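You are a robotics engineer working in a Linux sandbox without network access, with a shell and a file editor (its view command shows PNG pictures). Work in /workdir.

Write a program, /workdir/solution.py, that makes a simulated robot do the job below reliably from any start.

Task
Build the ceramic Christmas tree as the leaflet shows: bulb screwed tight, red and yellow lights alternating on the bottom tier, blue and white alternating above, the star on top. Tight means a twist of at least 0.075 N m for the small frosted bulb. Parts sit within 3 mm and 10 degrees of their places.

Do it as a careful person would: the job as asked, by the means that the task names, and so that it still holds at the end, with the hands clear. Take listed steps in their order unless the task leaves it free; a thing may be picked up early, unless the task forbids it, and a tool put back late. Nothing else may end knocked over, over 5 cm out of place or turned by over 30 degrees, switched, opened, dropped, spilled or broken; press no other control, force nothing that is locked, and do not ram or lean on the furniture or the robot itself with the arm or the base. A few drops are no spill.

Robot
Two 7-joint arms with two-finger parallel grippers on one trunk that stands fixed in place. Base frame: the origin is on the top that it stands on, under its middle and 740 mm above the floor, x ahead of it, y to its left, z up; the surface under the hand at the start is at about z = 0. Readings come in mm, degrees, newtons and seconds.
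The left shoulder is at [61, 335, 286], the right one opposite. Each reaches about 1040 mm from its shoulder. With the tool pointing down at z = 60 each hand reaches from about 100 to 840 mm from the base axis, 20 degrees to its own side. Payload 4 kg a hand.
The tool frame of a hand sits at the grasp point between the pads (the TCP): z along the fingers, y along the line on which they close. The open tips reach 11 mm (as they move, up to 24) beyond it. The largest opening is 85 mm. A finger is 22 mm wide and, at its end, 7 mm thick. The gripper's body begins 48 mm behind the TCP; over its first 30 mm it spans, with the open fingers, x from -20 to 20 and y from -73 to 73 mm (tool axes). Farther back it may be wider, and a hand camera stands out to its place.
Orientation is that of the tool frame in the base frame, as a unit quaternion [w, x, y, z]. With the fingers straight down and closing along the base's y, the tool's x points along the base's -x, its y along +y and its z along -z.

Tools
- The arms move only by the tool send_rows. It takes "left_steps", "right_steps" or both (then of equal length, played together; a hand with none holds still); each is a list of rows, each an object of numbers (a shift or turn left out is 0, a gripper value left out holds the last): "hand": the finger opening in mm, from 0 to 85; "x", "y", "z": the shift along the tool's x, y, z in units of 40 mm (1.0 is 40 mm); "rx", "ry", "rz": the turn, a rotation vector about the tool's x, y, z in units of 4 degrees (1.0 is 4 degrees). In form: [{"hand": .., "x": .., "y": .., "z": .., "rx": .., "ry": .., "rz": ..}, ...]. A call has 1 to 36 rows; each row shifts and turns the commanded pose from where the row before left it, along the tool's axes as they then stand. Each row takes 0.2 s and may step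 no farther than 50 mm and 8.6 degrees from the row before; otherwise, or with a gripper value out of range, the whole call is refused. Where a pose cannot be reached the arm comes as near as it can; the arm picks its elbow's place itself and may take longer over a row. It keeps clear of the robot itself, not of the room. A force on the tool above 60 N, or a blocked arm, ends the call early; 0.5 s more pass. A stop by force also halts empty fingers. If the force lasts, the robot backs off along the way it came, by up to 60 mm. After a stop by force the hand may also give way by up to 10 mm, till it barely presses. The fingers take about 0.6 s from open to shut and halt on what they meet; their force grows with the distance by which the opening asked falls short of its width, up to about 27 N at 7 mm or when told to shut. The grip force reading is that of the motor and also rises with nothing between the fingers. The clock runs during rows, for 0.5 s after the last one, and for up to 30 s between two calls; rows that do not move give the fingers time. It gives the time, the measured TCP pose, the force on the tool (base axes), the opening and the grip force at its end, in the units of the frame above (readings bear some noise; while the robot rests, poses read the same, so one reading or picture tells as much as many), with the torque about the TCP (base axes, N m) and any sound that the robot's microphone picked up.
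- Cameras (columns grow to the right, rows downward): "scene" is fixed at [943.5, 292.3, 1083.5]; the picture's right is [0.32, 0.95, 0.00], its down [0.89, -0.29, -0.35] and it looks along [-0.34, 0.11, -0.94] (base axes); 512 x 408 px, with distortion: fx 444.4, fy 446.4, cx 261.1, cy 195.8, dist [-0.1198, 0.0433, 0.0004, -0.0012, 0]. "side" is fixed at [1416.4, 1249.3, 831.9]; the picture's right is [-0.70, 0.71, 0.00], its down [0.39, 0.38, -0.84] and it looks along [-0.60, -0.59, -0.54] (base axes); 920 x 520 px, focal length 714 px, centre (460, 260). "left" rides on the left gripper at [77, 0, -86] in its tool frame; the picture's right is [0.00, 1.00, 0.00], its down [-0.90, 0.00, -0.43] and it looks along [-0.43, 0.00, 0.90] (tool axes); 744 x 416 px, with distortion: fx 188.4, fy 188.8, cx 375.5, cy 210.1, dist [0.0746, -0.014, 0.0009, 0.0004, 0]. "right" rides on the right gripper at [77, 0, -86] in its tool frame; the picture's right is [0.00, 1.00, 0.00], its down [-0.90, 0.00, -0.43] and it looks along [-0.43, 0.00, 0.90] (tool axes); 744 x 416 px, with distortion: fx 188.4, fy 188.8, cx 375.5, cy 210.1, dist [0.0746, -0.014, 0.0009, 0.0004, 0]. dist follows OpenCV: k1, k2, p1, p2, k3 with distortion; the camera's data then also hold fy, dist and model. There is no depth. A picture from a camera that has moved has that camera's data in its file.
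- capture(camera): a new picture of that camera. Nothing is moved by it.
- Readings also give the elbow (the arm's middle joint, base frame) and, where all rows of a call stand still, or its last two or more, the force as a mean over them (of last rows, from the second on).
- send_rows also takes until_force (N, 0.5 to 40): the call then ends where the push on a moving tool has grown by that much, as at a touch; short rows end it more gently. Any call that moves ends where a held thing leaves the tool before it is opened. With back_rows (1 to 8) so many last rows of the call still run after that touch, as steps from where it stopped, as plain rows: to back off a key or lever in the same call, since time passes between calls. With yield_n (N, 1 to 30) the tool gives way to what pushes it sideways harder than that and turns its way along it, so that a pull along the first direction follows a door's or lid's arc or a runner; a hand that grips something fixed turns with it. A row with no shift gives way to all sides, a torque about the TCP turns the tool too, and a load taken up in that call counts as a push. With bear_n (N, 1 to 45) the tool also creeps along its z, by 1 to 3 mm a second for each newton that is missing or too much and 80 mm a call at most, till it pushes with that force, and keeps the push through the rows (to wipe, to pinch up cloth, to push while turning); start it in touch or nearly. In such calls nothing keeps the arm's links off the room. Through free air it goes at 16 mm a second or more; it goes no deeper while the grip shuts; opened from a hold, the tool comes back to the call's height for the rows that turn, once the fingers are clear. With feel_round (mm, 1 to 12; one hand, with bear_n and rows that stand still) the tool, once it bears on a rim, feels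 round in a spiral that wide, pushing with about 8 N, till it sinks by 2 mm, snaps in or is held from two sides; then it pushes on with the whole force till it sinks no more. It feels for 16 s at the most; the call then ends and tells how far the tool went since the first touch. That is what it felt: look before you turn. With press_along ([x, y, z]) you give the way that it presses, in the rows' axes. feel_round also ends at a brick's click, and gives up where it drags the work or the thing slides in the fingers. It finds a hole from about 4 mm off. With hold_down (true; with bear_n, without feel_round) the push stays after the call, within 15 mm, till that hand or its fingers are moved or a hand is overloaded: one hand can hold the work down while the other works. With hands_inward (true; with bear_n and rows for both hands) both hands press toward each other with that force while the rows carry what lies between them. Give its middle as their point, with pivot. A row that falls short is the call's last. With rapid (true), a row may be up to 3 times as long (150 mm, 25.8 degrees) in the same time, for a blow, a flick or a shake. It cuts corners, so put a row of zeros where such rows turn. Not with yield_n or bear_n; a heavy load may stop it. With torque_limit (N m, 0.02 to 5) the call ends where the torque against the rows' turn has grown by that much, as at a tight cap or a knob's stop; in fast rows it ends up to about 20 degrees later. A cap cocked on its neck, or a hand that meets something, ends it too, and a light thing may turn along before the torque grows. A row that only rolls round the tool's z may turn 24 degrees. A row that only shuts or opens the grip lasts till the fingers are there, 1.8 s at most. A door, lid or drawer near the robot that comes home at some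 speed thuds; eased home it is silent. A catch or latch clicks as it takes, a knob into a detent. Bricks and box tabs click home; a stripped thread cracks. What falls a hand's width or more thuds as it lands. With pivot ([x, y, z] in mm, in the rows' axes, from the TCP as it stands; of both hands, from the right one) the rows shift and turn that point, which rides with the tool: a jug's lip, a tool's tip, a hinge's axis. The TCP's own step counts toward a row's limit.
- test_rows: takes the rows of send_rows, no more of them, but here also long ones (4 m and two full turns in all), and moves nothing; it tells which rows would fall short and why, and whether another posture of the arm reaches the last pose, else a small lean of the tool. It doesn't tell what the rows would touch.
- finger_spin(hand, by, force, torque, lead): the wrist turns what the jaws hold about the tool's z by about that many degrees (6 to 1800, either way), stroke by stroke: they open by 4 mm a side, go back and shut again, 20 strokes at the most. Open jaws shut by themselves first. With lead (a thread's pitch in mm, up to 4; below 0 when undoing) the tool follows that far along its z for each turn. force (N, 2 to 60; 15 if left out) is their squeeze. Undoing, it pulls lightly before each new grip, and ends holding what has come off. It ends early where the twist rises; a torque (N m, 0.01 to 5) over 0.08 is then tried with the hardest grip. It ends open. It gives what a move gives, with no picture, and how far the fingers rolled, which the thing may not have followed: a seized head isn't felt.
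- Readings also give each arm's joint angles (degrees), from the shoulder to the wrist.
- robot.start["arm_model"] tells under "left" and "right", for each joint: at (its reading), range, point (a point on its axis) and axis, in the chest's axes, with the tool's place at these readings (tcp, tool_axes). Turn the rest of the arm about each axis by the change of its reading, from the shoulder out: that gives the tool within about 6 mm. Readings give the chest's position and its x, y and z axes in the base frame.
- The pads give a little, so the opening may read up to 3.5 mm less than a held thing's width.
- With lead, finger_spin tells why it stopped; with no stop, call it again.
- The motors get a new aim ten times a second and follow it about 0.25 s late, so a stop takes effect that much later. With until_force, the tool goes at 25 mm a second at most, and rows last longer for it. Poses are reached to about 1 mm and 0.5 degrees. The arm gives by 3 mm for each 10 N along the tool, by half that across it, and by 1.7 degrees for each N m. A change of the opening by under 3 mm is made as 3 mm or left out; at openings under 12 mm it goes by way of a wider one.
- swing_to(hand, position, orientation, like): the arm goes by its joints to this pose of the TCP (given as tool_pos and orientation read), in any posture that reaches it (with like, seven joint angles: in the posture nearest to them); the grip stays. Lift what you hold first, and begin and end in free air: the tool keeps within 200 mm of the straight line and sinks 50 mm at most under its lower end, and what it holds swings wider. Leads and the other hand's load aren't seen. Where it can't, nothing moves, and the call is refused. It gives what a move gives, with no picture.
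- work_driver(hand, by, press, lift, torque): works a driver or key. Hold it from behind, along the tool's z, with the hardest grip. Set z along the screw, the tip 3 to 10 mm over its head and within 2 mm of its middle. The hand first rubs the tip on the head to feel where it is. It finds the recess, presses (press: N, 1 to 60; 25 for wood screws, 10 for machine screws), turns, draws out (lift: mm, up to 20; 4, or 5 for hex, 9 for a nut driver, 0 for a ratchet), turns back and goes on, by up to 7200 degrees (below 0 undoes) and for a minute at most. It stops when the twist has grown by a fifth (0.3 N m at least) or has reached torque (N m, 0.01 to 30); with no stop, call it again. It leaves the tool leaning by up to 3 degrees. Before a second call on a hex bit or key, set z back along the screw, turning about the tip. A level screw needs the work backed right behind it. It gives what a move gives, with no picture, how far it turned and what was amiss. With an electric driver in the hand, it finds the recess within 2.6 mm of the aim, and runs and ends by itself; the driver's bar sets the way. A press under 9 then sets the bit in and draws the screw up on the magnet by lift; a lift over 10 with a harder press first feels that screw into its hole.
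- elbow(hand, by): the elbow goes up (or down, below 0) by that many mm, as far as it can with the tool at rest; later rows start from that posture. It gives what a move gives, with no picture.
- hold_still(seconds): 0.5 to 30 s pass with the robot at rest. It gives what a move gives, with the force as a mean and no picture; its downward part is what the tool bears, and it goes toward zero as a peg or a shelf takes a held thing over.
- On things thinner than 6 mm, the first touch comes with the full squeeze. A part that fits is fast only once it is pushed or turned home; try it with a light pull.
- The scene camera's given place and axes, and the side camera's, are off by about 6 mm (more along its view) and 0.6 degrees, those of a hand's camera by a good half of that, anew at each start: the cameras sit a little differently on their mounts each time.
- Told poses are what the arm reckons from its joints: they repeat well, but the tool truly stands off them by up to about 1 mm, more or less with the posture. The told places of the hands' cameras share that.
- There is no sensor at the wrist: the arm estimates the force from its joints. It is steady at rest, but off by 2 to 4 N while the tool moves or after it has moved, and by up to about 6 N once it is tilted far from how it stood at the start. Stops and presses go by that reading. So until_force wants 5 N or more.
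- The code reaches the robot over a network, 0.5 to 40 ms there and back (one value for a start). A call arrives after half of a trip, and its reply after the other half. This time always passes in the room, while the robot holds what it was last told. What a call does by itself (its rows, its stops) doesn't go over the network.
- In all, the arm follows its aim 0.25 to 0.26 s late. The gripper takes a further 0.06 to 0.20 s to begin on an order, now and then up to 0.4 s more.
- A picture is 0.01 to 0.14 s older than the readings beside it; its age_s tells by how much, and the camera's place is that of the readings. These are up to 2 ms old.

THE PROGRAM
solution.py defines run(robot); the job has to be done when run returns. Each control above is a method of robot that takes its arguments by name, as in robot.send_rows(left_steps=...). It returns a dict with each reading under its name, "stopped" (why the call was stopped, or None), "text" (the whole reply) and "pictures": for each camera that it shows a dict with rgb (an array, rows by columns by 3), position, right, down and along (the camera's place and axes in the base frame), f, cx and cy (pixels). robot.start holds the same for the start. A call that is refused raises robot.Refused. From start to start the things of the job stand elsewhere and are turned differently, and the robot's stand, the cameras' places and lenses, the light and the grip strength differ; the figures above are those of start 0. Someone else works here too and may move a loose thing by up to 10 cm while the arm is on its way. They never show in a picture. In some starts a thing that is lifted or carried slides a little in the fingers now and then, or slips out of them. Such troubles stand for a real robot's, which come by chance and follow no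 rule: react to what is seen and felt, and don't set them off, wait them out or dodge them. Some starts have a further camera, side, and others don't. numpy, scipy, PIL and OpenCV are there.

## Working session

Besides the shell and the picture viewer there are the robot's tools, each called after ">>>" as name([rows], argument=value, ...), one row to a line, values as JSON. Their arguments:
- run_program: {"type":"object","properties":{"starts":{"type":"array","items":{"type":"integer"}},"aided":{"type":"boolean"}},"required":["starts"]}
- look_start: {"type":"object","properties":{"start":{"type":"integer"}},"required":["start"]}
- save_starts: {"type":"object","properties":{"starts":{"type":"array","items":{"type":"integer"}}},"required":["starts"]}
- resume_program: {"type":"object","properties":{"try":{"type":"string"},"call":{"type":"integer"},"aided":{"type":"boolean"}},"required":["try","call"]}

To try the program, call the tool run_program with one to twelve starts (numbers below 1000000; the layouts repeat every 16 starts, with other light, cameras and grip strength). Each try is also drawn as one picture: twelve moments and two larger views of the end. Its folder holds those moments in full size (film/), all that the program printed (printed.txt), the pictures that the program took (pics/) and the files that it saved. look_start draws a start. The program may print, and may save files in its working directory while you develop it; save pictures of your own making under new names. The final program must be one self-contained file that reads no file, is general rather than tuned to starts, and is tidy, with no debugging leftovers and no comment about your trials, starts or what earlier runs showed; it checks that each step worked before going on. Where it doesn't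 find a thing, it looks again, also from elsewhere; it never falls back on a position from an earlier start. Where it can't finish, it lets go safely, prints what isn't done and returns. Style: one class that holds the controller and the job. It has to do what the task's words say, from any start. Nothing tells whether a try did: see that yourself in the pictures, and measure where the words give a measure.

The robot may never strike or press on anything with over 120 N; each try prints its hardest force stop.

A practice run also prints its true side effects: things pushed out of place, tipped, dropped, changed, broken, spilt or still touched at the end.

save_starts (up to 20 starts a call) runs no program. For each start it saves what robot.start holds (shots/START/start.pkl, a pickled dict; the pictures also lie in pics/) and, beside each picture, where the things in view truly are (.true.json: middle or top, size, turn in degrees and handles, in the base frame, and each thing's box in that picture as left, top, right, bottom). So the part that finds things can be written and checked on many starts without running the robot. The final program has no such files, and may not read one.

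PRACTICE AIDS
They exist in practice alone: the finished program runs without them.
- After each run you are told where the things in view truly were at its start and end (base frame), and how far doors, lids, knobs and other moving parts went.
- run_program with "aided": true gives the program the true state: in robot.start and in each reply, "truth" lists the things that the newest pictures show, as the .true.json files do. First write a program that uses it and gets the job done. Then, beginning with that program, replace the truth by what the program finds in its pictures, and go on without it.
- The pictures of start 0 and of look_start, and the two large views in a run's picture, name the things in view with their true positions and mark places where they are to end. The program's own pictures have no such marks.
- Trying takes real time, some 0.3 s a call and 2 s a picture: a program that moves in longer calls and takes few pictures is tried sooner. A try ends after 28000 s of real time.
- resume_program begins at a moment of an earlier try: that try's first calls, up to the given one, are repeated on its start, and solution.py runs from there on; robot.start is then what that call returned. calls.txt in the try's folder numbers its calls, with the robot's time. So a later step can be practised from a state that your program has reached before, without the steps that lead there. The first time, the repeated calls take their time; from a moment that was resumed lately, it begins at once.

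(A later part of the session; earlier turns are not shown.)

View /workdir/v/a.png

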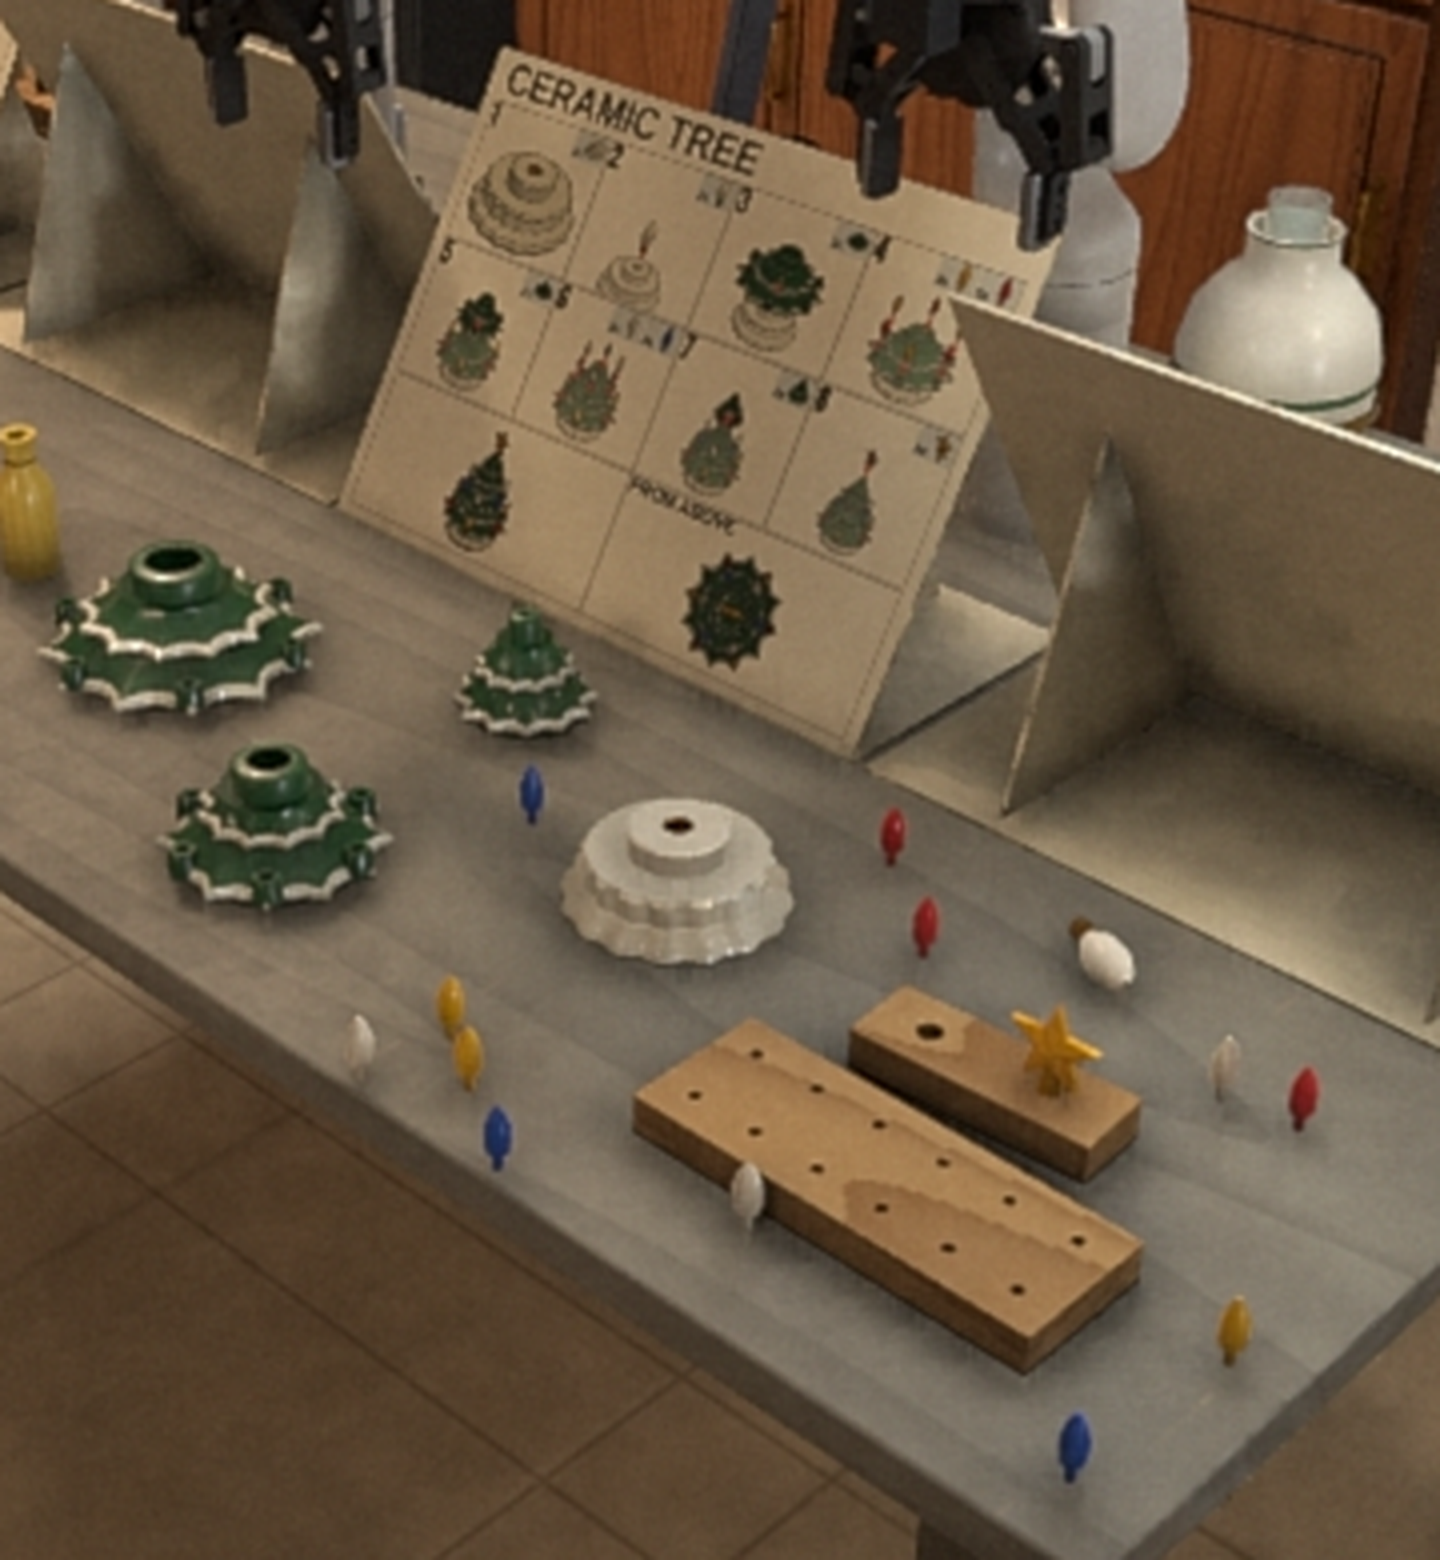

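View /workdir/v/b.png

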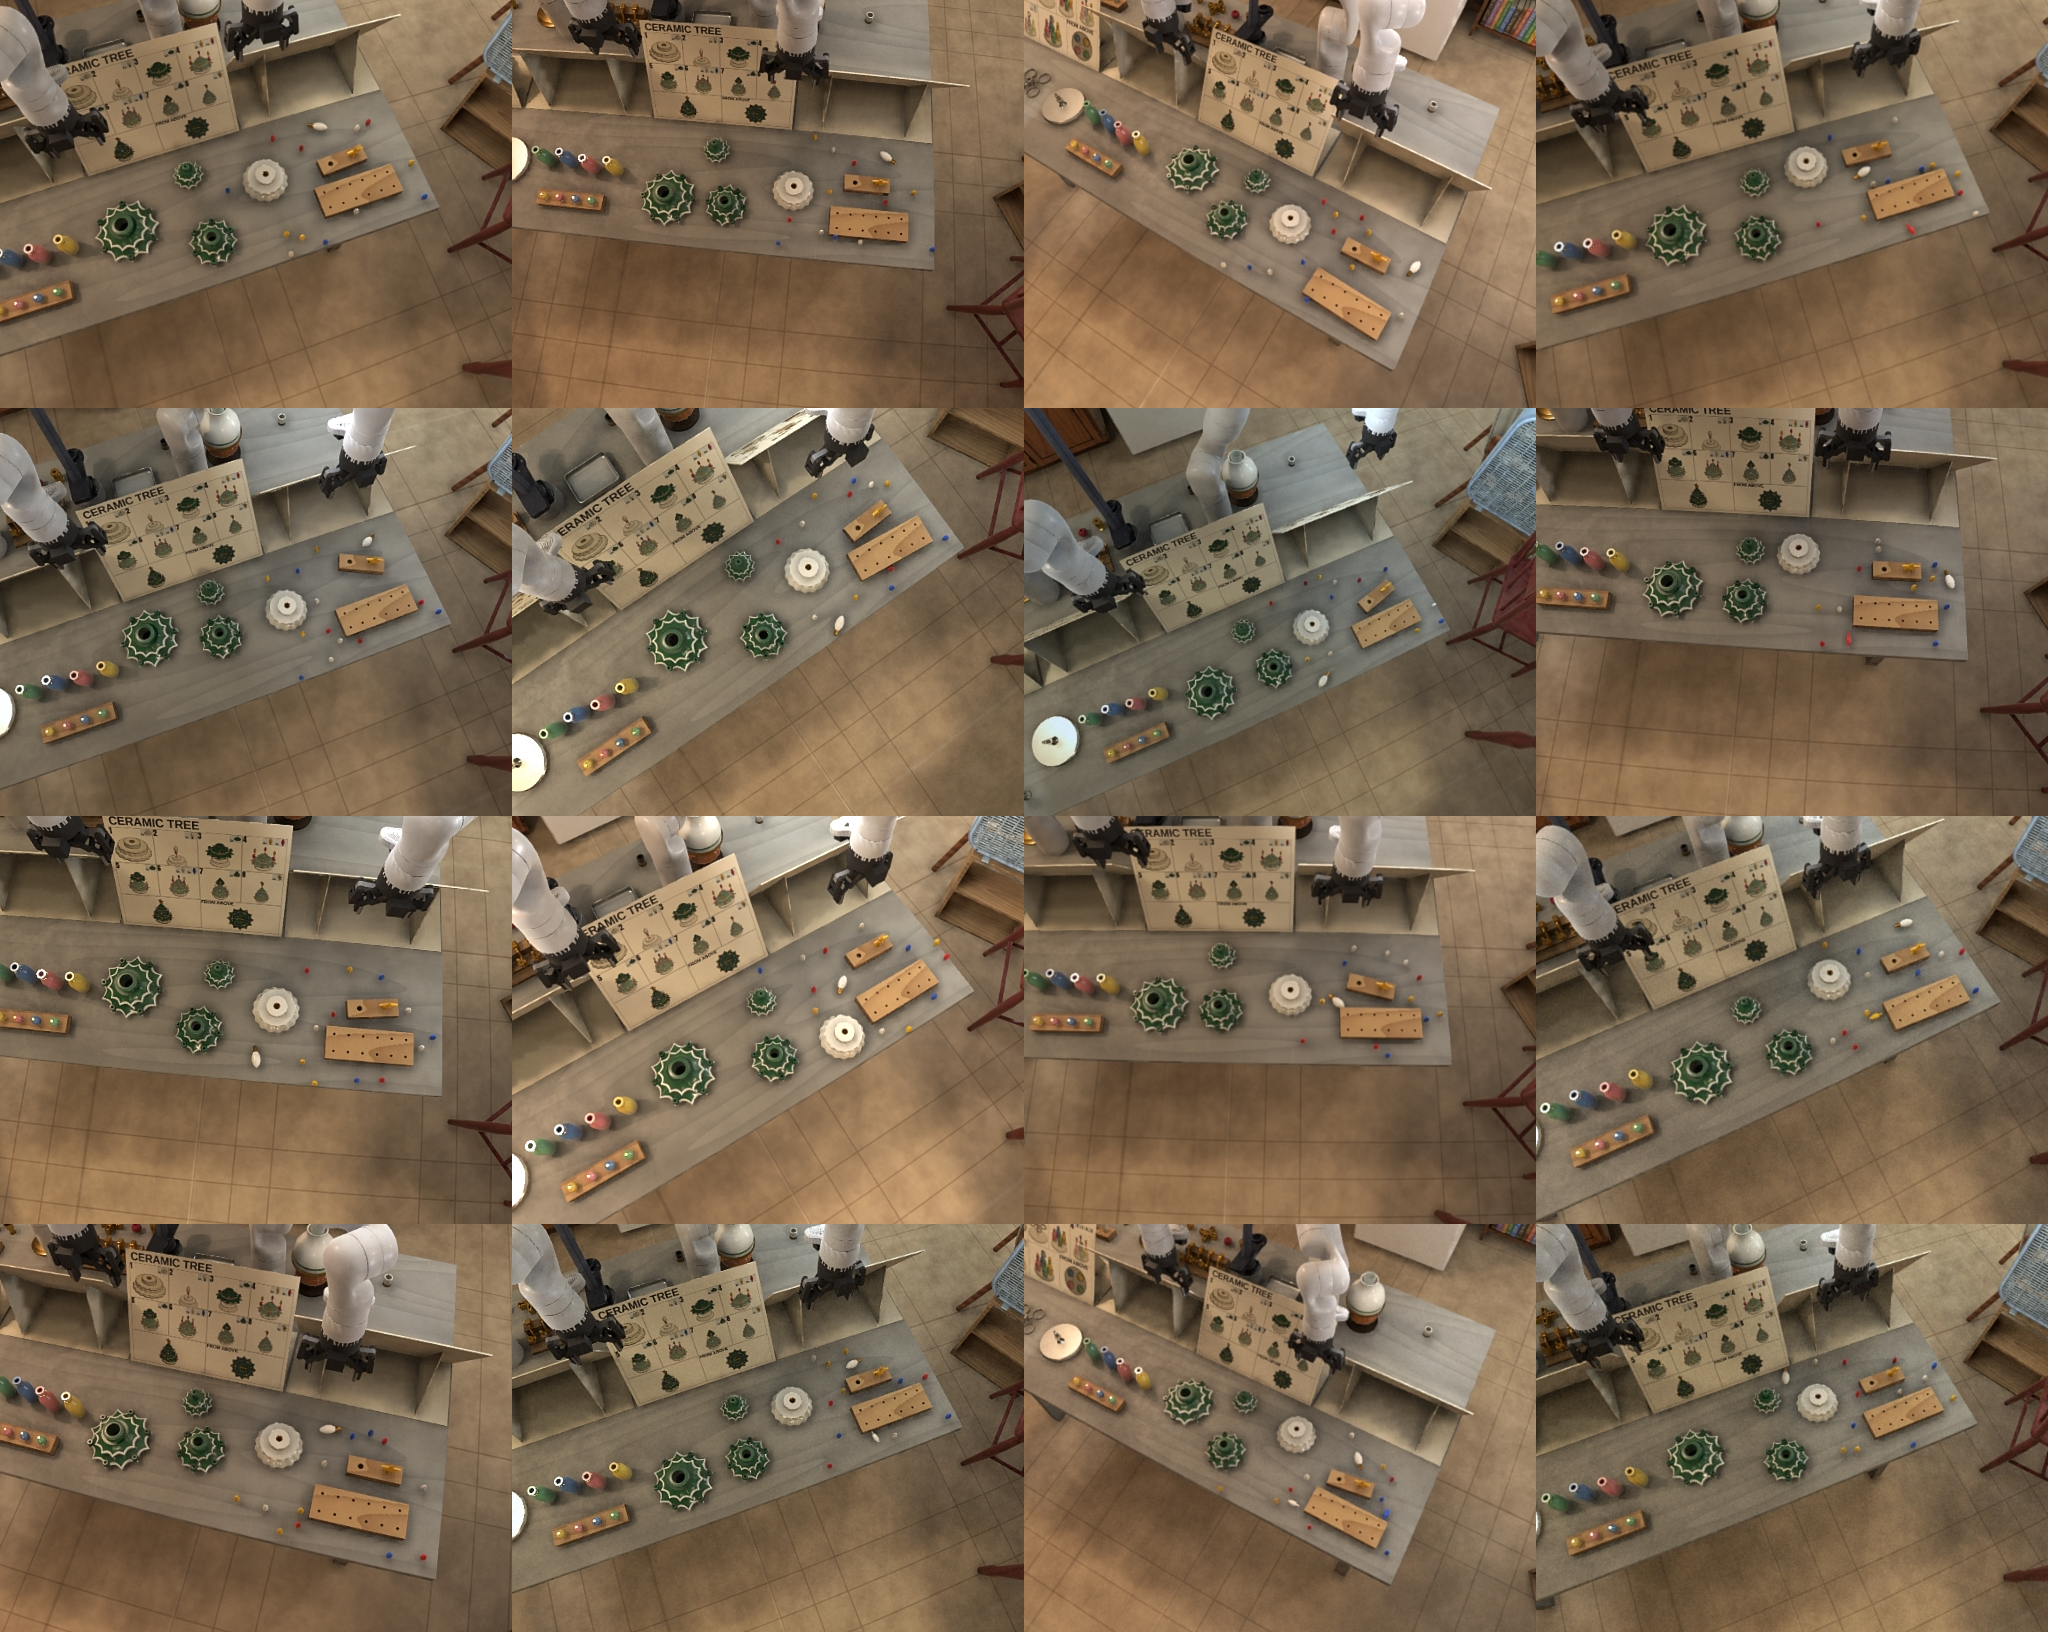

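```bash
cd /workdir && python3 -c "
import json,glob,pickle
for i in range(16):
    th={}
    for f in glob.glob(f'shots/{i}/pics/*.true.json'):
        d=json.load(open(f))
        for t in d['things']:
            th[(t['name'],tuple(t.get('centre',t.get('top',[]))))]=t
        extra=[k for k in d if k not in('things','time_s')]
        if extra: print(extra)
    s=pickle.load(open(f'shots/{i}/start.pkl','rb'))
    print('== ',i,s['left_tool_pos'],s['right_tool_pos'],list(s['pictures']),s['chest position'])
    for k in sorted(th):
        t=th[k]
        if 'peg' in t['name'] and t['tilt']==0 and t['foot_top_z']==[0,36]: print('  ',t['name'][0],[int(x) for x in t['centre'][:2]],end='')
        else: print('\n  ',{a:b for a,b in t.items() if a!='box'},end='')
    print()
"
```

```text
==  0 [386.8, 492.6, 343.1] [452.2, 84.4, 291.8] ['scene', 'right', 'left', 'side'] [-0.2, 0.0, 285.6]
   b [534, 358]   b [713, 837]   b [741, 545]
   {'name': 'large tree tier', 'centre': [551.0, 87.0, 31.0], 'size': [161.0, 158.0, 61.0], 'yaw': 116.0, 'tilt': 0, 'foot_top_z': [0.0, 61.0]}
   {'name': 'medium tree tier', 'centre': [648.0, 283.0, 29.0], 'size': [121.0, 118.0, 58.0], 'yaw': 106.0, 'tilt': 0, 'foot_top_z': [0.0, 58.0]}
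   {'name': 'pointed tree top', 'centre': [455.0, 273.0, 31.0], 'size': [78.0, 78.0, 62.0], 'yaw': 47.0, 'tilt': 0, 'foot_top_z': [0.0, 62.0]}   r [431, 517]   r [466, 783]   r [482, 579]   w [473, 746]   w [692, 649]   w [741, 454]
   {'name': 'white tree base', 'centre': [532.0, 460.0, 23.0], 'size': [114.0, 114.0, 46.0], 'yaw': 81.0, 'tilt': 0, 'foot_top_z': [0.0, 46.0]}   y [615, 845]   y [690, 461]   y [711, 495]
==  1 [406.5, 433.3, 332.9] [375.5, 23.4, 350.1] ['scene', 'right', 'left', 'side'] [0.1, 0.0, 285.8]
   b [687, 588]   b [695, 860]   b [719, 433]
   {'name': 'large tree tier', 'centre': [617.0, 107.0, 31.0], 'size': [161.0, 158.0, 61.0], 'yaw': -88.0, 'tilt': 0, 'foot_top_z': [0.0, 61.0]}
   {'name': 'medium tree tier', 'centre': [623.0, 277.0, 29.0], 'size': [121.0, 118.0, 58.0], 'yaw': 86.0, 'tilt': 0, 'foot_top_z': [0.0, 58.0]}
   {'name': 'pointed tree top', 'centre': [460.0, 226.0, 31.0], 'size': [78.0, 78.0, 62.0], 'yaw': 20.0, 'tilt': 0, 'foot_top_z': [0.0, 62.0]}   r [465, 630]   r [574, 724]   r [650, 459]   w [430, 566]   w [677, 549]   w [693, 658]
   {'name': 'white tree base', 'centre': [560.0, 461.0, 23.0], 'size': [114.0, 114.0, 46.0], 'yaw': 96.0, 'tilt': 0, 'foot_top_z': [0.0, 46.0]}   y [395, 511]   y [538, 805]   y [558, 564]
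==  2 [377.2, 537.8, 336.6] [375.7, 4.5, 282.0] ['scene', 'right', 'left', 'side'] [-0.1, -0.2, 285.9]
   b [621, 545]   b [704, 602]   b [705, 429]
   {'name': 'large tree tier', 'centre': [530.0, 114.0, 31.0], 'size': [161.0, 158.0, 61.0], 'yaw': 86.0, 'tilt': 0, 'foot_top_z': [0.0, 61.0]}
   {'name': 'medium tree tier', 'centre': [617.0, 297.0, 29.0], 'size': [121.0, 118.0, 58.0], 'yaw': 77.0, 'tilt': 0, 'foot_top_z': [0.0, 58.0]}
   {'name': 'pointed tree top', 'centre': [469.0, 306.0, 31.0], 'size': [78.0, 78.0, 62.0], 'yaw': 126.0, 'tilt': 0, 'foot_top_z': [0.0, 62.0]}   r [425, 627]   r [435, 510]   r [502, 576]   w [621, 832]   w [688, 483]   w [734, 366]
   {'name': 'white tree base', 'centre': [537.0, 458.0, 23.0], 'size': [114.0, 114.0, 46.0], 'yaw': 90.0, 'tilt': 0, 'foot_top_z': [0.0, 46.0]}   y [454, 558]   y [457, 662]   y [568, 665]
==  3 [417.8, 625.8, 286.8] [371.9, 56.4, 273.1] ['scene', 'right', 'left', 'side'] [-0.0, -0.1, 285.8]
   b [425, 526]   b [584, 733]   b [591, 633]
   {'name': 'large tree tier', 'centre': [566.0, 63.0, 31.0], 'size': [161.0, 158.0, 61.0], 'yaw': 3.0, 'tilt': 0, 'foot_top_z': [0.0, 61.0]}
   {'name': 'medium tree tier', 'centre': [634.0, 264.0, 29.0], 'size': [121.0, 118.0, 58.0], 'yaw': 92.0, 'tilt': 0, 'foot_top_z': [0.0, 58.0]}
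   {'name': 'pointed tree top', 'centre': [488.0, 296.0, 31.0], 'size': [78.0, 78.0, 62.0], 'yaw': 89.0, 'tilt': 0, 'foot_top_z': [0.0, 62.0]}   r [648, 421]   r [677, 808]
   {'name': 'red peg light', 'centre': [727.0, 648.0, 6.0], 'size': [13.0, 12.0, 36.0], 'yaw': -71.0, 'tilt': 90, 'foot_top_z': [-3.0, 15.0]}   w [427, 717]   w [587, 593]   w [743, 824]
   {'name': 'white tree base', 'centre': [483.0, 439.0, 23.0], 'size': [114.0, 114.0, 46.0], 'yaw': -87.0, 'tilt': 0, 'foot_top_z': [0.0, 46.0]}   y [583, 766]   y [626, 823]   y [667, 537]
==  4 [409.1, 631.2, 308.7] [375.3, 27.3, 324.8] ['scene', 'right', 'left', 'side'] [0.1, -0.0, 285.9]
   b [458, 515]   b [706, 844]   b [741, 414]
   {'name': 'large tree tier', 'centre': [498.0, 63.0, 31.0], 'size': [161.0, 158.0, 61.0], 'yaw': -95.0, 'tilt': 0, 'foot_top_z': [0.0, 61.0]}
   {'name': 'medium tree tier', 'centre': [561.0, 250.0, 29.0], 'size': [121.0, 118.0, 58.0], 'yaw': 18.0, 'tilt': 0, 'foot_top_z': [0.0, 58.0]}
   {'name': 'pointed tree top', 'centre': [429.0, 262.0, 31.0], 'size': [78.0, 78.0, 62.0], 'yaw': -179.0, 'tilt': 0, 'foot_top_z': [0.0, 62.0]}   r [649, 529]   r [664, 809]   r [704, 600]   w [560, 531]   w [685, 548]   w [724, 506]
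   {'name': 'white tree base', 'centre': [550.0, 445.0, 23.0], 'size': [114.0, 114.0, 46.0], 'yaw': 90.0, 'tilt': 0, 'foot_top_z': [0.0, 46.0]}   y [415, 591]   y [450, 425]   y [632, 460]
==  5 [435.7, 613.4, 272.6] [373.9, 44.3, 247.7] ['scene', 'right', 'left', 'side'] [0.1, 0.0, 285.8]
   b [432, 723]   b [697, 835]   b [722, 634]
   {'name': 'large tree tier', 'centre': [520.0, 101.0, 31.0], 'size': [161.0, 158.0, 61.0], 'yaw': -167.0, 'tilt': 0, 'foot_top_z': [0.0, 61.0]}
   {'name': 'medium tree tier', 'centre': [635.0, 292.0, 29.0], 'size': [121.0, 118.0, 58.0], 'yaw': 92.0, 'tilt': 0, 'foot_top_z': [0.0, 58.0]}
   {'name': 'pointed tree top', 'centre': [452.0, 342.0, 31.0], 'size': [78.0, 78.0, 62.0], 'yaw': 100.0, 'tilt': 0, 'foot_top_z': [0.0, 62.0]}   r [457, 459]   r [457, 691]   r [681, 662]   w [453, 539]   w [467, 756]   w [671, 426]
   {'name': 'white tree base', 'centre': [559.0, 481.0, 23.0], 'size': [114.0, 114.0, 46.0], 'yaw': 72.0, 'tilt': 0, 'foot_top_z': [0.0, 46.0]}   y [409, 610]   y [489, 794]   y [690, 542]
==  6 [211.3, 780.7, 264.3] [375.1, 24.1, 354.4] ['scene', 'right', 'left', 'side'] [-0.1, 0.0, 285.8]
   b [475, 769]   b [488, 556]   b [711, 850]
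   {'name': 'large tree tier', 'centre': [605.0, 82.0, 31.0], 'size': [161.0, 158.0, 61.0], 'yaw': -168.0, 'tilt': 0, 'foot_top_z': [0.0, 61.0]}
   {'name': 'medium tree tier', 'centre': [618.0, 291.0, 29.0], 'size': [121.0, 118.0, 58.0], 'yaw': 72.0, 'tilt': 0, 'foot_top_z': [0.0, 58.0]}
   {'name': 'pointed tree top', 'centre': [469.0, 249.0, 31.0], 'size': [78.0, 78.0, 62.0], 'yaw': 106.0, 'tilt': 0, 'foot_top_z': [0.0, 62.0]}   r [409, 499]   r [424, 367]   r [473, 667]   w [446, 589]   w [651, 470]   w [655, 856]
   {'name': 'white tree base', 'centre': [548.0, 454.0, 23.0], 'size': [114.0, 114.0, 46.0], 'yaw': 84.0, 'tilt': 0, 'foot_top_z': [0.0, 46.0]}   y [408, 550]   y [637, 396]   y [703, 759]
==  7 [424.3, 518.8, 329.4] [375.0, 37.7, 250.9] ['scene', 'right', 'left', 'side'] [0.1, -0.3, 285.9]
   b [498, 788]   b [615, 816]   b [715, 783]
   {'name': 'large tree tier', 'centre': [607.0, 91.0, 31.0], 'size': [161.0, 158.0, 61.0], 'yaw': 18.0, 'tilt': 0, 'foot_top_z': [0.0, 61.0]}
   {'name': 'medium tree tier', 'centre': [629.0, 286.0, 29.0], 'size': [121.0, 118.0, 58.0], 'yaw': 86.0, 'tilt': 0, 'foot_top_z': [0.0, 58.0]}
   {'name': 'pointed tree top', 'centre': [486.0, 287.0, 31.0], 'size': [78.0, 78.0, 62.0], 'yaw': -102.0, 'tilt': 0, 'foot_top_z': [0.0, 62.0]}   r [524, 583]
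   {'name': 'red peg light', 'centre': [714.0, 561.0, 6.0], 'size': [13.0, 12.0, 36.0], 'yaw': 92.0, 'tilt': 90, 'foot_top_z': [-2.0, 14.0]}   r [733, 494]   w [441, 632]   w [465, 634]   w [640, 534]
   {'name': 'white tree base', 'centre': [487.0, 419.0, 23.0], 'size': [114.0, 114.0, 46.0], 'yaw': 98.0, 'tilt': 0, 'foot_top_z': [0.0, 46.0]}   y [539, 779]   y [568, 729]   y [639, 480]
==  8 [418.3, 626.1, 302.6] [375.1, 38.2, 334.9] ['scene', 'right', 'left', 'side'] [0.2, -0.0, 285.8]
   b [463, 704]   b [606, 840]   b [728, 652]
   {'name': 'large tree tier', 'centre': [542.0, 72.0, 31.0], 'size': [161.0, 158.0, 61.0], 'yaw': 88.0, 'tilt': 0, 'foot_top_z': [0.0, 61.0]}
   {'name': 'medium tree tier', 'centre': [636.0, 255.0, 29.0], 'size': [121.0, 118.0, 58.0], 'yaw': -37.0, 'tilt': 0, 'foot_top_z': [0.0, 58.0]}
   {'name': 'pointed tree top', 'centre': [489.0, 291.0, 31.0], 'size': [78.0, 78.0, 62.0], 'yaw': 89.0, 'tilt': 0, 'foot_top_z': [0.0, 62.0]}   r [463, 512]   r [570, 585]   r [722, 714]   w [543, 775]   w [608, 545]   w [635, 810]
   {'name': 'white tree base', 'centre': [568.0, 443.0, 23.0], 'size': [114.0, 114.0, 46.0], 'yaw': 78.0, 'tilt': 0, 'foot_top_z': [0.0, 46.0]}   y [450, 621]   y [694, 517]   y [743, 549]
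==  9 [451.3, 619.5, 271.2] [373.3, 47.6, 329.7] ['scene', 'right', 'left', 'side'] [0.2, 0.0, 285.7]
   b [405, 396]   b [555, 781]   b [706, 753]
   {'name': 'large tree tier', 'centre': [542.0, 93.0, 31.0], 'size': [161.0, 158.0, 61.0], 'yaw': -101.0, 'tilt': 0, 'foot_top_z': [0.0, 61.0]}
   {'name': 'medium tree tier', 'centre': [626.0, 307.0, 29.0], 'size': [121.0, 118.0, 58.0], 'yaw': -10.0, 'tilt': 0, 'foot_top_z': [0.0, 58.0]}
   {'name': 'pointed tree top', 'centre': [479.0, 356.0, 31.0], 'size': [78.0, 78.0, 62.0], 'yaw': 169.0, 'tilt': 0, 'foot_top_z': [0.0, 62.0]}   r [445, 578]   r [525, 488]   r [631, 858]   w [432, 513]   w [433, 708]   w [710, 575]
   {'name': 'white tree base', 'centre': [667.0, 485.0, 23.0], 'size': [114.0, 114.0, 46.0], 'yaw': -7.0, 'tilt': 0, 'foot_top_z': [0.0, 46.0]}   y [576, 460]   y [582, 862]   y [742, 639]
==  10 [431.9, 548.4, 276.7] [370.6, 64.2, 329.8] ['scene', 'right', 'left', 'side'] [0.1, 0.1, 285.7]
   b [472, 586]   b [629, 805]   b [728, 694]
   {'name': 'large tree tier', 'centre': [596.0, 78.0, 31.0], 'size': [161.0, 158.0, 61.0], 'yaw': -173.0, 'tilt': 0, 'foot_top_z': [0.0, 61.0]}
   {'name': 'medium tree tier', 'centre': [609.0, 249.0, 29.0], 'size': [121.0, 118.0, 58.0], 'yaw': -8.0, 'tilt': 0, 'foot_top_z': [0.0, 58.0]}
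   {'name': 'pointed tree top', 'centre': [450.0, 242.0, 31.0], 'size': [78.0, 78.0, 62.0], 'yaw': -130.0, 'tilt': 0, 'foot_top_z': [0.0, 62.0]}   r [510, 794]   r [692, 471]   r [705, 663]   w [427, 612]   w [439, 706]   w [466, 759]
   {'name': 'white tree base', 'centre': [561.0, 436.0, 23.0], 'size': [114.0, 114.0, 46.0], 'yaw': 83.0, 'tilt': 0, 'foot_top_z': [0.0, 46.0]}   y [573, 765]   y [584, 522]   y [614, 843]
==  11 [420.2, 513.1, 293.0] [373.3, 42.3, 255.4] ['scene', 'right', 'left', 'side'] [0.0, -0.2, 286.0]
   b [458, 588]   b [584, 701]   b [695, 817]
   {'name': 'large tree tier', 'centre': [585.0, 79.0, 31.0], 'size': [161.0, 158.0, 61.0], 'yaw': -103.0, 'tilt': 0, 'foot_top_z': [0.0, 61.0]}
   {'name': 'medium tree tier', 'centre': [631.0, 298.0, 29.0], 'size': [121.0, 118.0, 58.0], 'yaw': 78.0, 'tilt': 0, 'foot_top_z': [0.0, 58.0]}
   {'name': 'pointed tree top', 'centre': [480.0, 245.0, 31.0], 'size': [78.0, 78.0, 62.0], 'yaw': 1.0, 'tilt': 0, 'foot_top_z': [0.0, 62.0]}   r [580, 849]   r [649, 444]   r [694, 451]   w [532, 573]   w [563, 790]   w [655, 408]
   {'name': 'white tree base', 'centre': [494.0, 479.0, 23.0], 'size': [114.0, 114.0, 46.0], 'yaw': -170.0, 'tilt': 0, 'foot_top_z': [0.0, 46.0]}   y [401, 512]   y [627, 520]
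   {'name': 'yellow peg light', 'centre': [640.0, 542.0, 6.0], 'size': [13.0, 12.0, 36.0], 'yaw': 176.0, 'tilt': 90, 'foot_top_z': [0.0, 12.0]}
==  12 [437.5, 550.5, 254.0] [374.5, 34.0, 327.6] ['scene', 'right', 'left', 'side'] [0.0, 0.2, 285.8]
   b [442, 678]   b [461, 635]   b [723, 760]
   {'name': 'large tree tier', 'centre': [596.0, 77.0, 31.0], 'size': [161.0, 158.0, 61.0], 'yaw': 175.0, 'tilt': 0, 'foot_top_z': [0.0, 61.0]}
   {'name': 'medium tree tier', 'centre': [575.0, 283.0, 29.0], 'size': [121.0, 118.0, 58.0], 'yaw': 178.0, 'tilt': 0, 'foot_top_z': [0.0, 58.0]}
   {'name': 'pointed tree top', 'centre': [455.0, 236.0, 31.0], 'size': [78.0, 78.0, 62.0], 'yaw': -93.0, 'tilt': 0, 'foot_top_z': [0.0, 62.0]}   r [456, 714]   r [703, 550]   r [711, 835]   w [546, 581]   w [552, 819]   w [681, 470]
   {'name': 'white tree base', 'centre': [519.0, 465.0, 23.0], 'size': [114.0, 114.0, 46.0], 'yaw': -92.0, 'tilt': 0, 'foot_top_z': [0.0, 46.0]}   y [670, 549]   y [676, 401]   y [726, 514]
==  13 [413.7, 553.0, 300.9] [374.5, 32.8, 318.4] ['scene', 'right', 'left', 'side'] [-0.1, -0.1, 285.7]
   b [563, 755]   b [652, 521]   b [708, 838]
   {'name': 'large tree tier', 'centre': [621.0, 85.0, 31.0], 'size': [161.0, 158.0, 61.0], 'yaw': 86.0, 'tilt': 0, 'foot_top_z': [0.0, 61.0]}
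   {'name': 'medium tree tier', 'centre': [624.0, 267.0, 29.0], 'size': [121.0, 118.0, 58.0], 'yaw': -26.0, 'tilt': 0, 'foot_top_z': [0.0, 58.0]}
   {'name': 'pointed tree top', 'centre': [472.0, 281.0, 31.0], 'size': [78.0, 78.0, 62.0], 'yaw': -44.0, 'tilt': 0, 'foot_top_z': [0.0, 62.0]}   r [557, 537]   r [576, 831]   r [721, 465]   w [410, 545]
   {'name': 'white peg light', 'centre': [687.0, 618.0, 6.0], 'size': [13.0, 12.0, 36.0], 'yaw': 100.0, 'tilt': 90, 'foot_top_z': [-3.0, 15.0]}   w [705, 665]
   {'name': 'white tree base', 'centre': [522.0, 434.0, 23.0], 'size': [114.0, 114.0, 46.0], 'yaw': -93.0, 'tilt': 0, 'foot_top_z': [0.0, 46.0]}   y [420, 643]   y [442, 577]   y [536, 584]
==  14 [402.2, 458.4, 296.8] [376.7, 2.5, 327.5] ['scene', 'right', 'left', 'side'] [-0.0, 0.1, 285.7]
   b [550, 756]
   {'name': 'blue peg light', 'centre': [579.0, 785.0, 6.0], 'size': [13.0, 12.0, 36.0], 'yaw': -91.0, 'tilt': 90, 'foot_top_z': [-2.0, 14.0]}   b [681, 829]
   {'name': 'large tree tier', 'centre': [536.0, 98.0, 31.0], 'size': [161.0, 158.0, 61.0], 'yaw': -6.0, 'tilt': 0, 'foot_top_z': [0.0, 61.0]}
   {'name': 'medium tree tier', 'centre': [626.0, 288.0, 29.0], 'size': [121.0, 118.0, 58.0], 'yaw': 93.0, 'tilt': 0, 'foot_top_z': [0.0, 58.0]}
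   {'name': 'pointed tree top', 'centre': [455.0, 256.0, 31.0], 'size': [78.0, 78.0, 62.0], 'yaw': 94.0, 'tilt': 0, 'foot_top_z': [0.0, 62.0]}   r [482, 758]   r [644, 516]   r [715, 612]   w [410, 598]   w [589, 540]
   {'name': 'white peg light', 'centre': [672.0, 540.0, 6.0], 'size': [13.0, 12.0, 36.0], 'yaw': -1.0, 'tilt': 90, 'foot_top_z': [-3.0, 15.0]}
   {'name': 'white tree base', 'centre': [479.0, 448.0, 23.0], 'size': [114.0, 114.0, 46.0], 'yaw': -69.0, 'tilt': 0, 'foot_top_z': [0.0, 46.0]}   y [458, 721]   y [692, 496]   y [735, 337]
==  15 [410.6, 573.6, 275.8] [375.3, 33.3, 302.1] ['scene', 'right', 'left', 'side'] [-0.0, 0.0, 285.9]
   b [542, 839]   b [624, 529]   b [738, 657]
   {'name': 'large tree tier', 'centre': [542.0, 97.0, 31.0], 'size': [161.0, 158.0, 61.0], 'yaw': 145.0, 'tilt': 0, 'foot_top_z': [0.0, 61.0]}
   {'name': 'medium tree tier', 'centre': [643.0, 322.0, 29.0], 'size': [121.0, 118.0, 58.0], 'yaw': 104.0, 'tilt': 0, 'foot_top_z': [0.0, 58.0]}
   {'name': 'pointed tree top', 'centre': [457.0, 336.0, 31.0], 'size': [78.0, 78.0, 62.0], 'yaw': -174.0, 'tilt': 0, 'foot_top_z': [0.0, 62.0]}   r [431, 593]   r [481, 735]   r [541, 582]   w [397, 511]   w [569, 790]   w [581, 698]
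   {'name': 'white tree base', 'centre': [517.0, 467.0, 23.0], 'size': [114.0, 114.0, 46.0], 'yaw': -90.0, 'tilt': 0, 'foot_top_z': [0.0, 46.0]}   y [658, 835]   y [679, 473]   y [691, 508]
```

>>> look_start(start=14)

```text
t: 0.0
left_tool_pos: [402.2, 458.4, 296.8]
left_orientation: [0.0, 0.0, 1.0, -0.001]
left_ft_force: [0.0, 0.0, 0.0]
left_moment: [0.0, 0.0, 0.0]
left_gripper_width: 85.2
left_grasp_force: 0.0
left_joint angles: [30.6, 13.9, 64.5, 100.0, -13.1, 74.4, -143.2]
left_elbow: [156.0, 284.0, 693.0]
right_tool_pos: [376.7, 2.5, 327.5]
right_orientation: [0.0, 0.0, 1.0, 0.001]
right_ft_force: [0.0, 0.0, 0.0]
right_moment: [0.0, 0.0, 0.0]
right_gripper_width: 85.2
right_grasp_force: 0.0
right_joint angles: [47.0, 20.5, 1.2, 77.4, -0.5, 82.1, 134.2]
right_elbow: [163.9, -226.0, 679.9]
chest position: [-0.0, 0.1, 285.7]
chest axes: [[1.0, 0.0, 0.0], [0.0, 1.0, 0.0], [0.0, 0.0, 1.0]]
pictures: runs/002_start14/pics/000_scene.png, runs/002_start14/pics/000_right.png, runs/002_start14/pics/000_left.png, runs/002_start14/pics/000_side.png
```

View /workdir/runs/002_start14/pics/000_side.png

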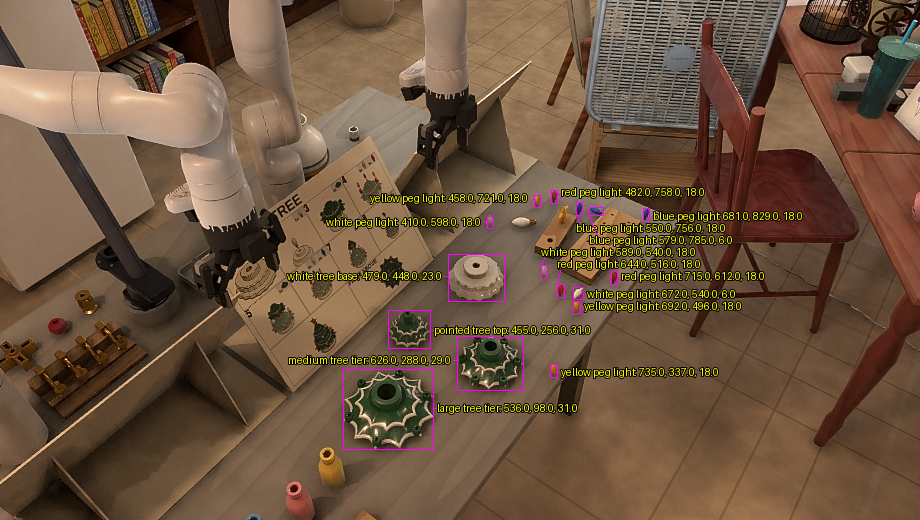

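```bash
cd /workdir && ls runs runs/* && python3 -c "
import cv2,scipy,numpy,PIL;print(cv2.__version__,scipy.__version__,numpy.__version__,PIL.__version__)"; pip list 2>/dev/null | head -50; free -g
```

```text
runs:
002_start14

runs/002_start14:
pics
4.12.0 1.16.1 2.3.5 12.3.0
               total        used        free      shared  buff/cache   available
Mem:               3           0           3           0           0           3
Swap:              0           0           0
```

```bash
mkdir -p /workdir/dev && cd /workdir && cat > dev/base.py <<'EOF'
import numpy as np, cv2, pickle, time, os
from scipy.spatial.transform import Rotation as Rot
Z=np.array([0,0,1.])
def down(yaw=0.,tilt=0.):
    """yaw: direction of the tool's -x (away from camera); tilt: fingers lean toward that direction"""
    R0=np.diag([-1.,1,-1])
    return Rot.from_euler('z',yaw,degrees=True).as_matrix()@Rot.from_euler('y',-tilt,degrees=True).as_matrix()@R0
class Dev:
    def __init__(s,robot):
        s.r=robot; s.last=robot.start; s.n=0; s.log=[]
    def pose(s,h):
        q=s.last[h+'_orientation']
        return np.array(s.last[h+'_tool_pos'],float),Rot.from_quat([q[1],q[2],q[3],q[0]]).as_matrix()
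    def rows(s,h,p,R,step=40,turn=7,start=None):
        p0,R0=start or s.pose(h)
        p=np.array(p,float)
        rv=Rot.from_matrix(R0.T@R).as_rotvec()
        n=int(max(1,np.ceil(np.linalg.norm(p-p0)/step),np.ceil(np.degrees(np.linalg.norm(rv))/turn)))
        out=[]
        for i in range(n):
            Ri=R0@Rot.from_rotvec(rv*i/n).as_matrix()
            d=Ri.T@(p-p0)/n/40; t=np.degrees(rv)/n/4
            out.append(dict(x=float(d[0]),y=float(d[1]),z=float(d[2]),rx=float(t[0]),ry=float(t[1]),rz=float(t[2])))
        return out
    def send(s,h,rows,**k):
        t=time.time()
        s.last=s.r.send_rows(**{h+'_steps':rows},**k)
        return s.last
    def move(s,h,p,R,step=40,turn=7,w=None,**k):
        rows=s.rows(h,p,R,step,turn)
        if w is not None: rows[0]['hand']=w
        while rows:
            s.send(h,rows[:36],**k); rows=rows[36:]
            if s.last['stopped']: break
        q,Q=s.pose(h)
        print('move',h,np.round(p,1),'err',np.round(q-p,1),round(np.degrees(Rot.from_matrix(Q.T@R).magnitude()),2),'F',s.last[h+'_ft_force'],'M',s.last[h+'_moment'],'w',s.last[h+'_gripper_width'],'j',s.last[h+'_joint angles'],s.last['stopped'],'t',s.last['t'])
    def grip(s,h,w):
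        s.send(h,[{'hand':w}])
        print('grip',w,s.last[h+'_gripper_width'],s.last[h+'_grasp_force'],s.last[h+'_ft_force'],s.last['stopped'])
    def shot(s,cam,name):
        r=s.r.capture(camera=cam)
        pic=r['pictures'][cam]
        d={k:v for k,v in pic.items()}
        for h in('left','right'):
            for k in('_tool_pos','_orientation','_gripper_width'):
                d[h+k]=s.last[h+k]
        d['truth']=r.get('truth')
        pickle.dump(d,open(f'x_{name}.pkl','wb'))
        return r
EOF
cat > dev/e1.py <<'EOF'
def run(robot):
    d=Dev(robot)
    print(os.getcwd(), os.listdir('.'), os.path.exists('/workdir/dev'), dir(robot))
    print(robot.start.get('truth'))
    t=time.time()
    d.move('left',[532,460,250],down(0))
    print(time.time()-t, d.last.keys(), d.last['pictures'].keys()); print(d.last['text'])
    t=time.time()
    r=d.shot('left','a')
    print(time.time()-t, r.keys()); print(r['text']); print(r.get('truth'))
    d.move('left',[532,460,100],down(0)); d.shot('left','base1')
    d.move('left',[570,460,75],down(0)); d.shot('left','base2')
    d.move('left',[560,460,200],down(0))
    d.move('left',[520,650,120],down(0)); r=d.shot('left','bulb1'); print(r.get('truth'))
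    d.move('left',[520,650,120],down(90)); d.shot('left','bulb2')
    d.move('left',[600,650,120],down(90)); d.shot('left','bulb3')
    d.move('left',[600,650,200],down(0))
    d.move('right',[551,87,200],down(0))
    d.move('right',[551,87,110],down(0)); d.shot('right','large1')
    d.move('right',[600,87,90],down(0)); d.shot('right','large2')
    d.move('right',[600,0,300],down(0))
    d.move('left',[648,283,200],down(0))
    d.move('left',[648,283,110],down(0)); d.shot('left','med1')
    d.move('left',[690,283,85],down(0)); d.shot('left','med2')
    d.move('left',[600,283,200],down(0))
    d.move('left',[500,273,100],down(0)); d.shot('left','top1')
    d.move('left',[500,273,200],down(0))
    d.move('left',[500,273,200],down(-150)); d.shot('left','leaf1')
    d.move('left',[430,250,200],down(-180,20)); d.shot('left','leaf2')
    d.move('left',[430,130,200],down(-180,20)); d.shot('left','leaf3')
EOF
cat dev/base.py dev/e1.py > solution.py
```

```text
(no output)
```

>>> run_program(starts=[0], aided=true)

```text
start 0: the program ran to its end; ended at 37 s after 35 calls; force stops 0; side effects: none; picture: runs/003_start0/film.png
truly, at the start (base frame, mm): white tree base middle [532.0, 460.0, 23.0], turned 81.0 degrees; large tree tier middle [551.0, 87.0, 31.0], turned 116.0 degrees; red peg light middle [431.0, 517.0, 18.0], turned -16.0 degrees; yellow peg light middle [615.0, 845.0, 18.0], turned -97.0 degrees; red peg light middle [482.0, 579.0, 18.0], turned -79.0 degrees; yellow peg light middle [711.0, 495.0, 18.0], turned 82.0 degrees; red peg light middle [466.0, 783.0, 18.0], turned 57.0 degrees; yellow peg light middle [690.0, 461.0, 18.0], turned 4.0 degrees; medium tree tier middle [648.0, 283.0, 29.0], turned 106.0 degrees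; blue peg light middle [534.0, 358.0, 18.0], turned 169.0 degrees; white peg light middle [473.0, 746.0, 18.0], turned 178.0 degrees; blue peg light middle [713.0, 837.0, 18.0], turned -55.0 degrees; white peg light middle [692.0, 649.0, 18.0], turned 158.0 degrees; blue peg light middle [741.0, 545.0, 18.0], turned -157.0 degrees; white peg light middle [741.0, 454.0, 18.0], turned -99.0 degrees; pointed tree top middle [455.0, 273.0, 31.0], turned 47.0 degrees
truly, at the end (base frame, mm): white tree base middle [532.0, 460.0, 23.0], turned 81.0 degrees; large tree tier middle [551.0, 87.0, 31.0], turned 116.0 degrees; red peg light middle [431.0, 517.0, 18.0], turned -16.0 degrees; yellow peg light middle [615.0, 845.0, 18.0], turned -97.0 degrees; red peg light middle [482.0, 579.0, 18.0], turned -79.0 degrees; yellow peg light middle [711.0, 495.0, 18.0], turned 82.0 degrees; red peg light middle [466.0, 783.0, 18.0], turned 57.0 degrees; yellow peg light middle [690.0, 461.0, 18.0], turned 4.0 degrees; medium tree tier middle [648.0, 283.0, 29.0], turned 106.0 degrees; blue peg light middle [534.0, 358.0, 18.0], turned 169.0 degrees; white peg light middle [473.0, 746.0, 18.0], turned 178.0 degrees; blue peg light middle [713.0, 837.0, 18.0], turned -55.0 degrees; white peg light middle [692.0, 649.0, 18.0], turned 158.0 degrees; blue peg light middle [741.0, 545.0, 18.0], turned -157.0 degrees; white peg light middle [741.0, 454.0, 18.0], turned -99.0 degrees; pointed tree top middle [455.0, 273.0, 31.0], turned 47.0 degrees
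2.1 -1.9  4.6] 12.68 F [1.3, 1.0, -1.0] M [-0.07, 0.27, -0.07] w 85.2 j [-0.8, 82.3, 108.2, 79.3, -85.9, 108.6, -175.3] None t 10.7
move left [600 650 120] err [-78.5  -1.6   4.2] 12.68 F [1.3, 0.8, -1.1] M [-0.06, 0.28, -0.09] w 85.2 j [-0.9, 82.3, 108.1, 79.3, -85.9, 108.7, -175.3] None t 11.4
move left [600 650 200] err [-1.2  0.2 -5.2] 0.83 F [1.3, 1.4, -1.0] M [-0.25, 0.11, -0.13] w 85.2 j [-6.3, 67.4, 88.5, 52.1, -70.4, 102.9, -120.1] None t 14.4
move right [551  87 200] err [ 0.1 -0.2 -0.2] 0.23 F [-1.1, 1.7, -0.3] M [-0.29, -0.09, 0.13] w 85.2 j [41.3, 52.1, 3.3, 44.2, -2.7, 83.9, 141.0] None t 15.7
move right [551  87 110] err [ 0.2  0.1 -0.3] 0.11 F [-1.5, -0.1, 0.3] M [0.08, -0.25, 0.08] w 85.2 j [41.8, 55.7, 4.1, 53.5, -3.6, 71.0, 141.6] None t 16.8
move right [600  87  90] err [-0.5  0.3  0.6] 0.32 F [-2.5, 0.1, 1.4] M [-0.01, -0.32, 0.11] w 85.2 j [38.9, 63.3, 3.8, 40.3, -3.2, 76.4, 143.6] None t 17.8
move right [600   0 300] err [-0.2 -1.2 -0.9] 0.36 F [-0.7, 0.9, -1.9] M [0.03, -0.08, 0.18] w 85.2 j [32.3, 49.4, 4.1, 31.5, -3.2, 98.8, 149.9] None t 19.5
move left [648 283 200] err [-1.6  0.5  0.8] 0.57 F [0.1, 2.4, 0.0] M [-0.34, 0.15, -0.25] w 85.2 j [34.9, 65.0, 90.5, 65.1, -67.4, 100.5, -147.0] None t 22.8
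move left [648 283 110] err [0.  0.3 0.2] 0.2 F [0.0, 1.5, 0.4] M [-0.28, 0.03, -0.14] w 85.2 j [36.2, 72.1, 87.3, 71.7, -72.0, 93.1, -144.5] None t 24.7
move left [690 283  85] err [-0.3 -0.9 -0.8] 0.41 F [-0.7, 1.3, 0.4] M [-0.21, -0.06, -0.14] w 85.2 j [30.9, 75.1, 84.0, 60.6, -73.8, 92.4, -150.8] None t 25.6
move left [600 283 200] err [-1.1 -0.5  0.2] 0.58 F [0.8, 1.7, -0.4] M [-0.32, 0.17, -0.1] w 85.2 j [41.1, 63.3, 93.4, 77.7, -65.0, 98.4, -140.8] None t 27.0
move left [500 273 100] err [-0.1  1.5  0.1] 0.16 F [1.3, 1.4, 0.6] M [-0.22, 0.2, -0.17] w 85.2 j [52.4, 68.6, 92.8, 105.8, -68.8, 86.9, -126.8] None t 28.3
move left [500 273 200] err [0.4 0.3 0.1] 0.34 F [1.6, 1.4, -2.2] M [-0.11, 0.33, -0.22] w 85.2 j [53.6, 60.1, 99.8, 97.7, -58.7, 94.6, -131.7] None t 29.5
move left [500 273 200] err [ 0.2  0.6 -0.3] 0.36 F [-0.5, 1.5, -0.7] M [-0.27, 0.03, -0.06] w 85.2 j [49.4, 37.8, 69.1, 97.8, -37.4, 71.2, -1.0] None t 34.4
move left [430 250 200] err [ 0.5 -0.4  0.3] 0.48 F [1.8, 1.6, -2.0] M [-0.22, 0.39, -0.1] w 85.2 j [43.7, 39.4, 57.7, 91.5, -27.9, 87.6, 19.3] None t 36.1
move left [430 130 200] err [-0.5 -0.8  0.3] 0.23 F [0.9, 3.3, -1.0] M [-0.53, 0.21, 0.03] w 85.2 j [53.4, 42.8, 55.5, 84.1, -33.7, 92.1, 5.8] None t 37.3
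```

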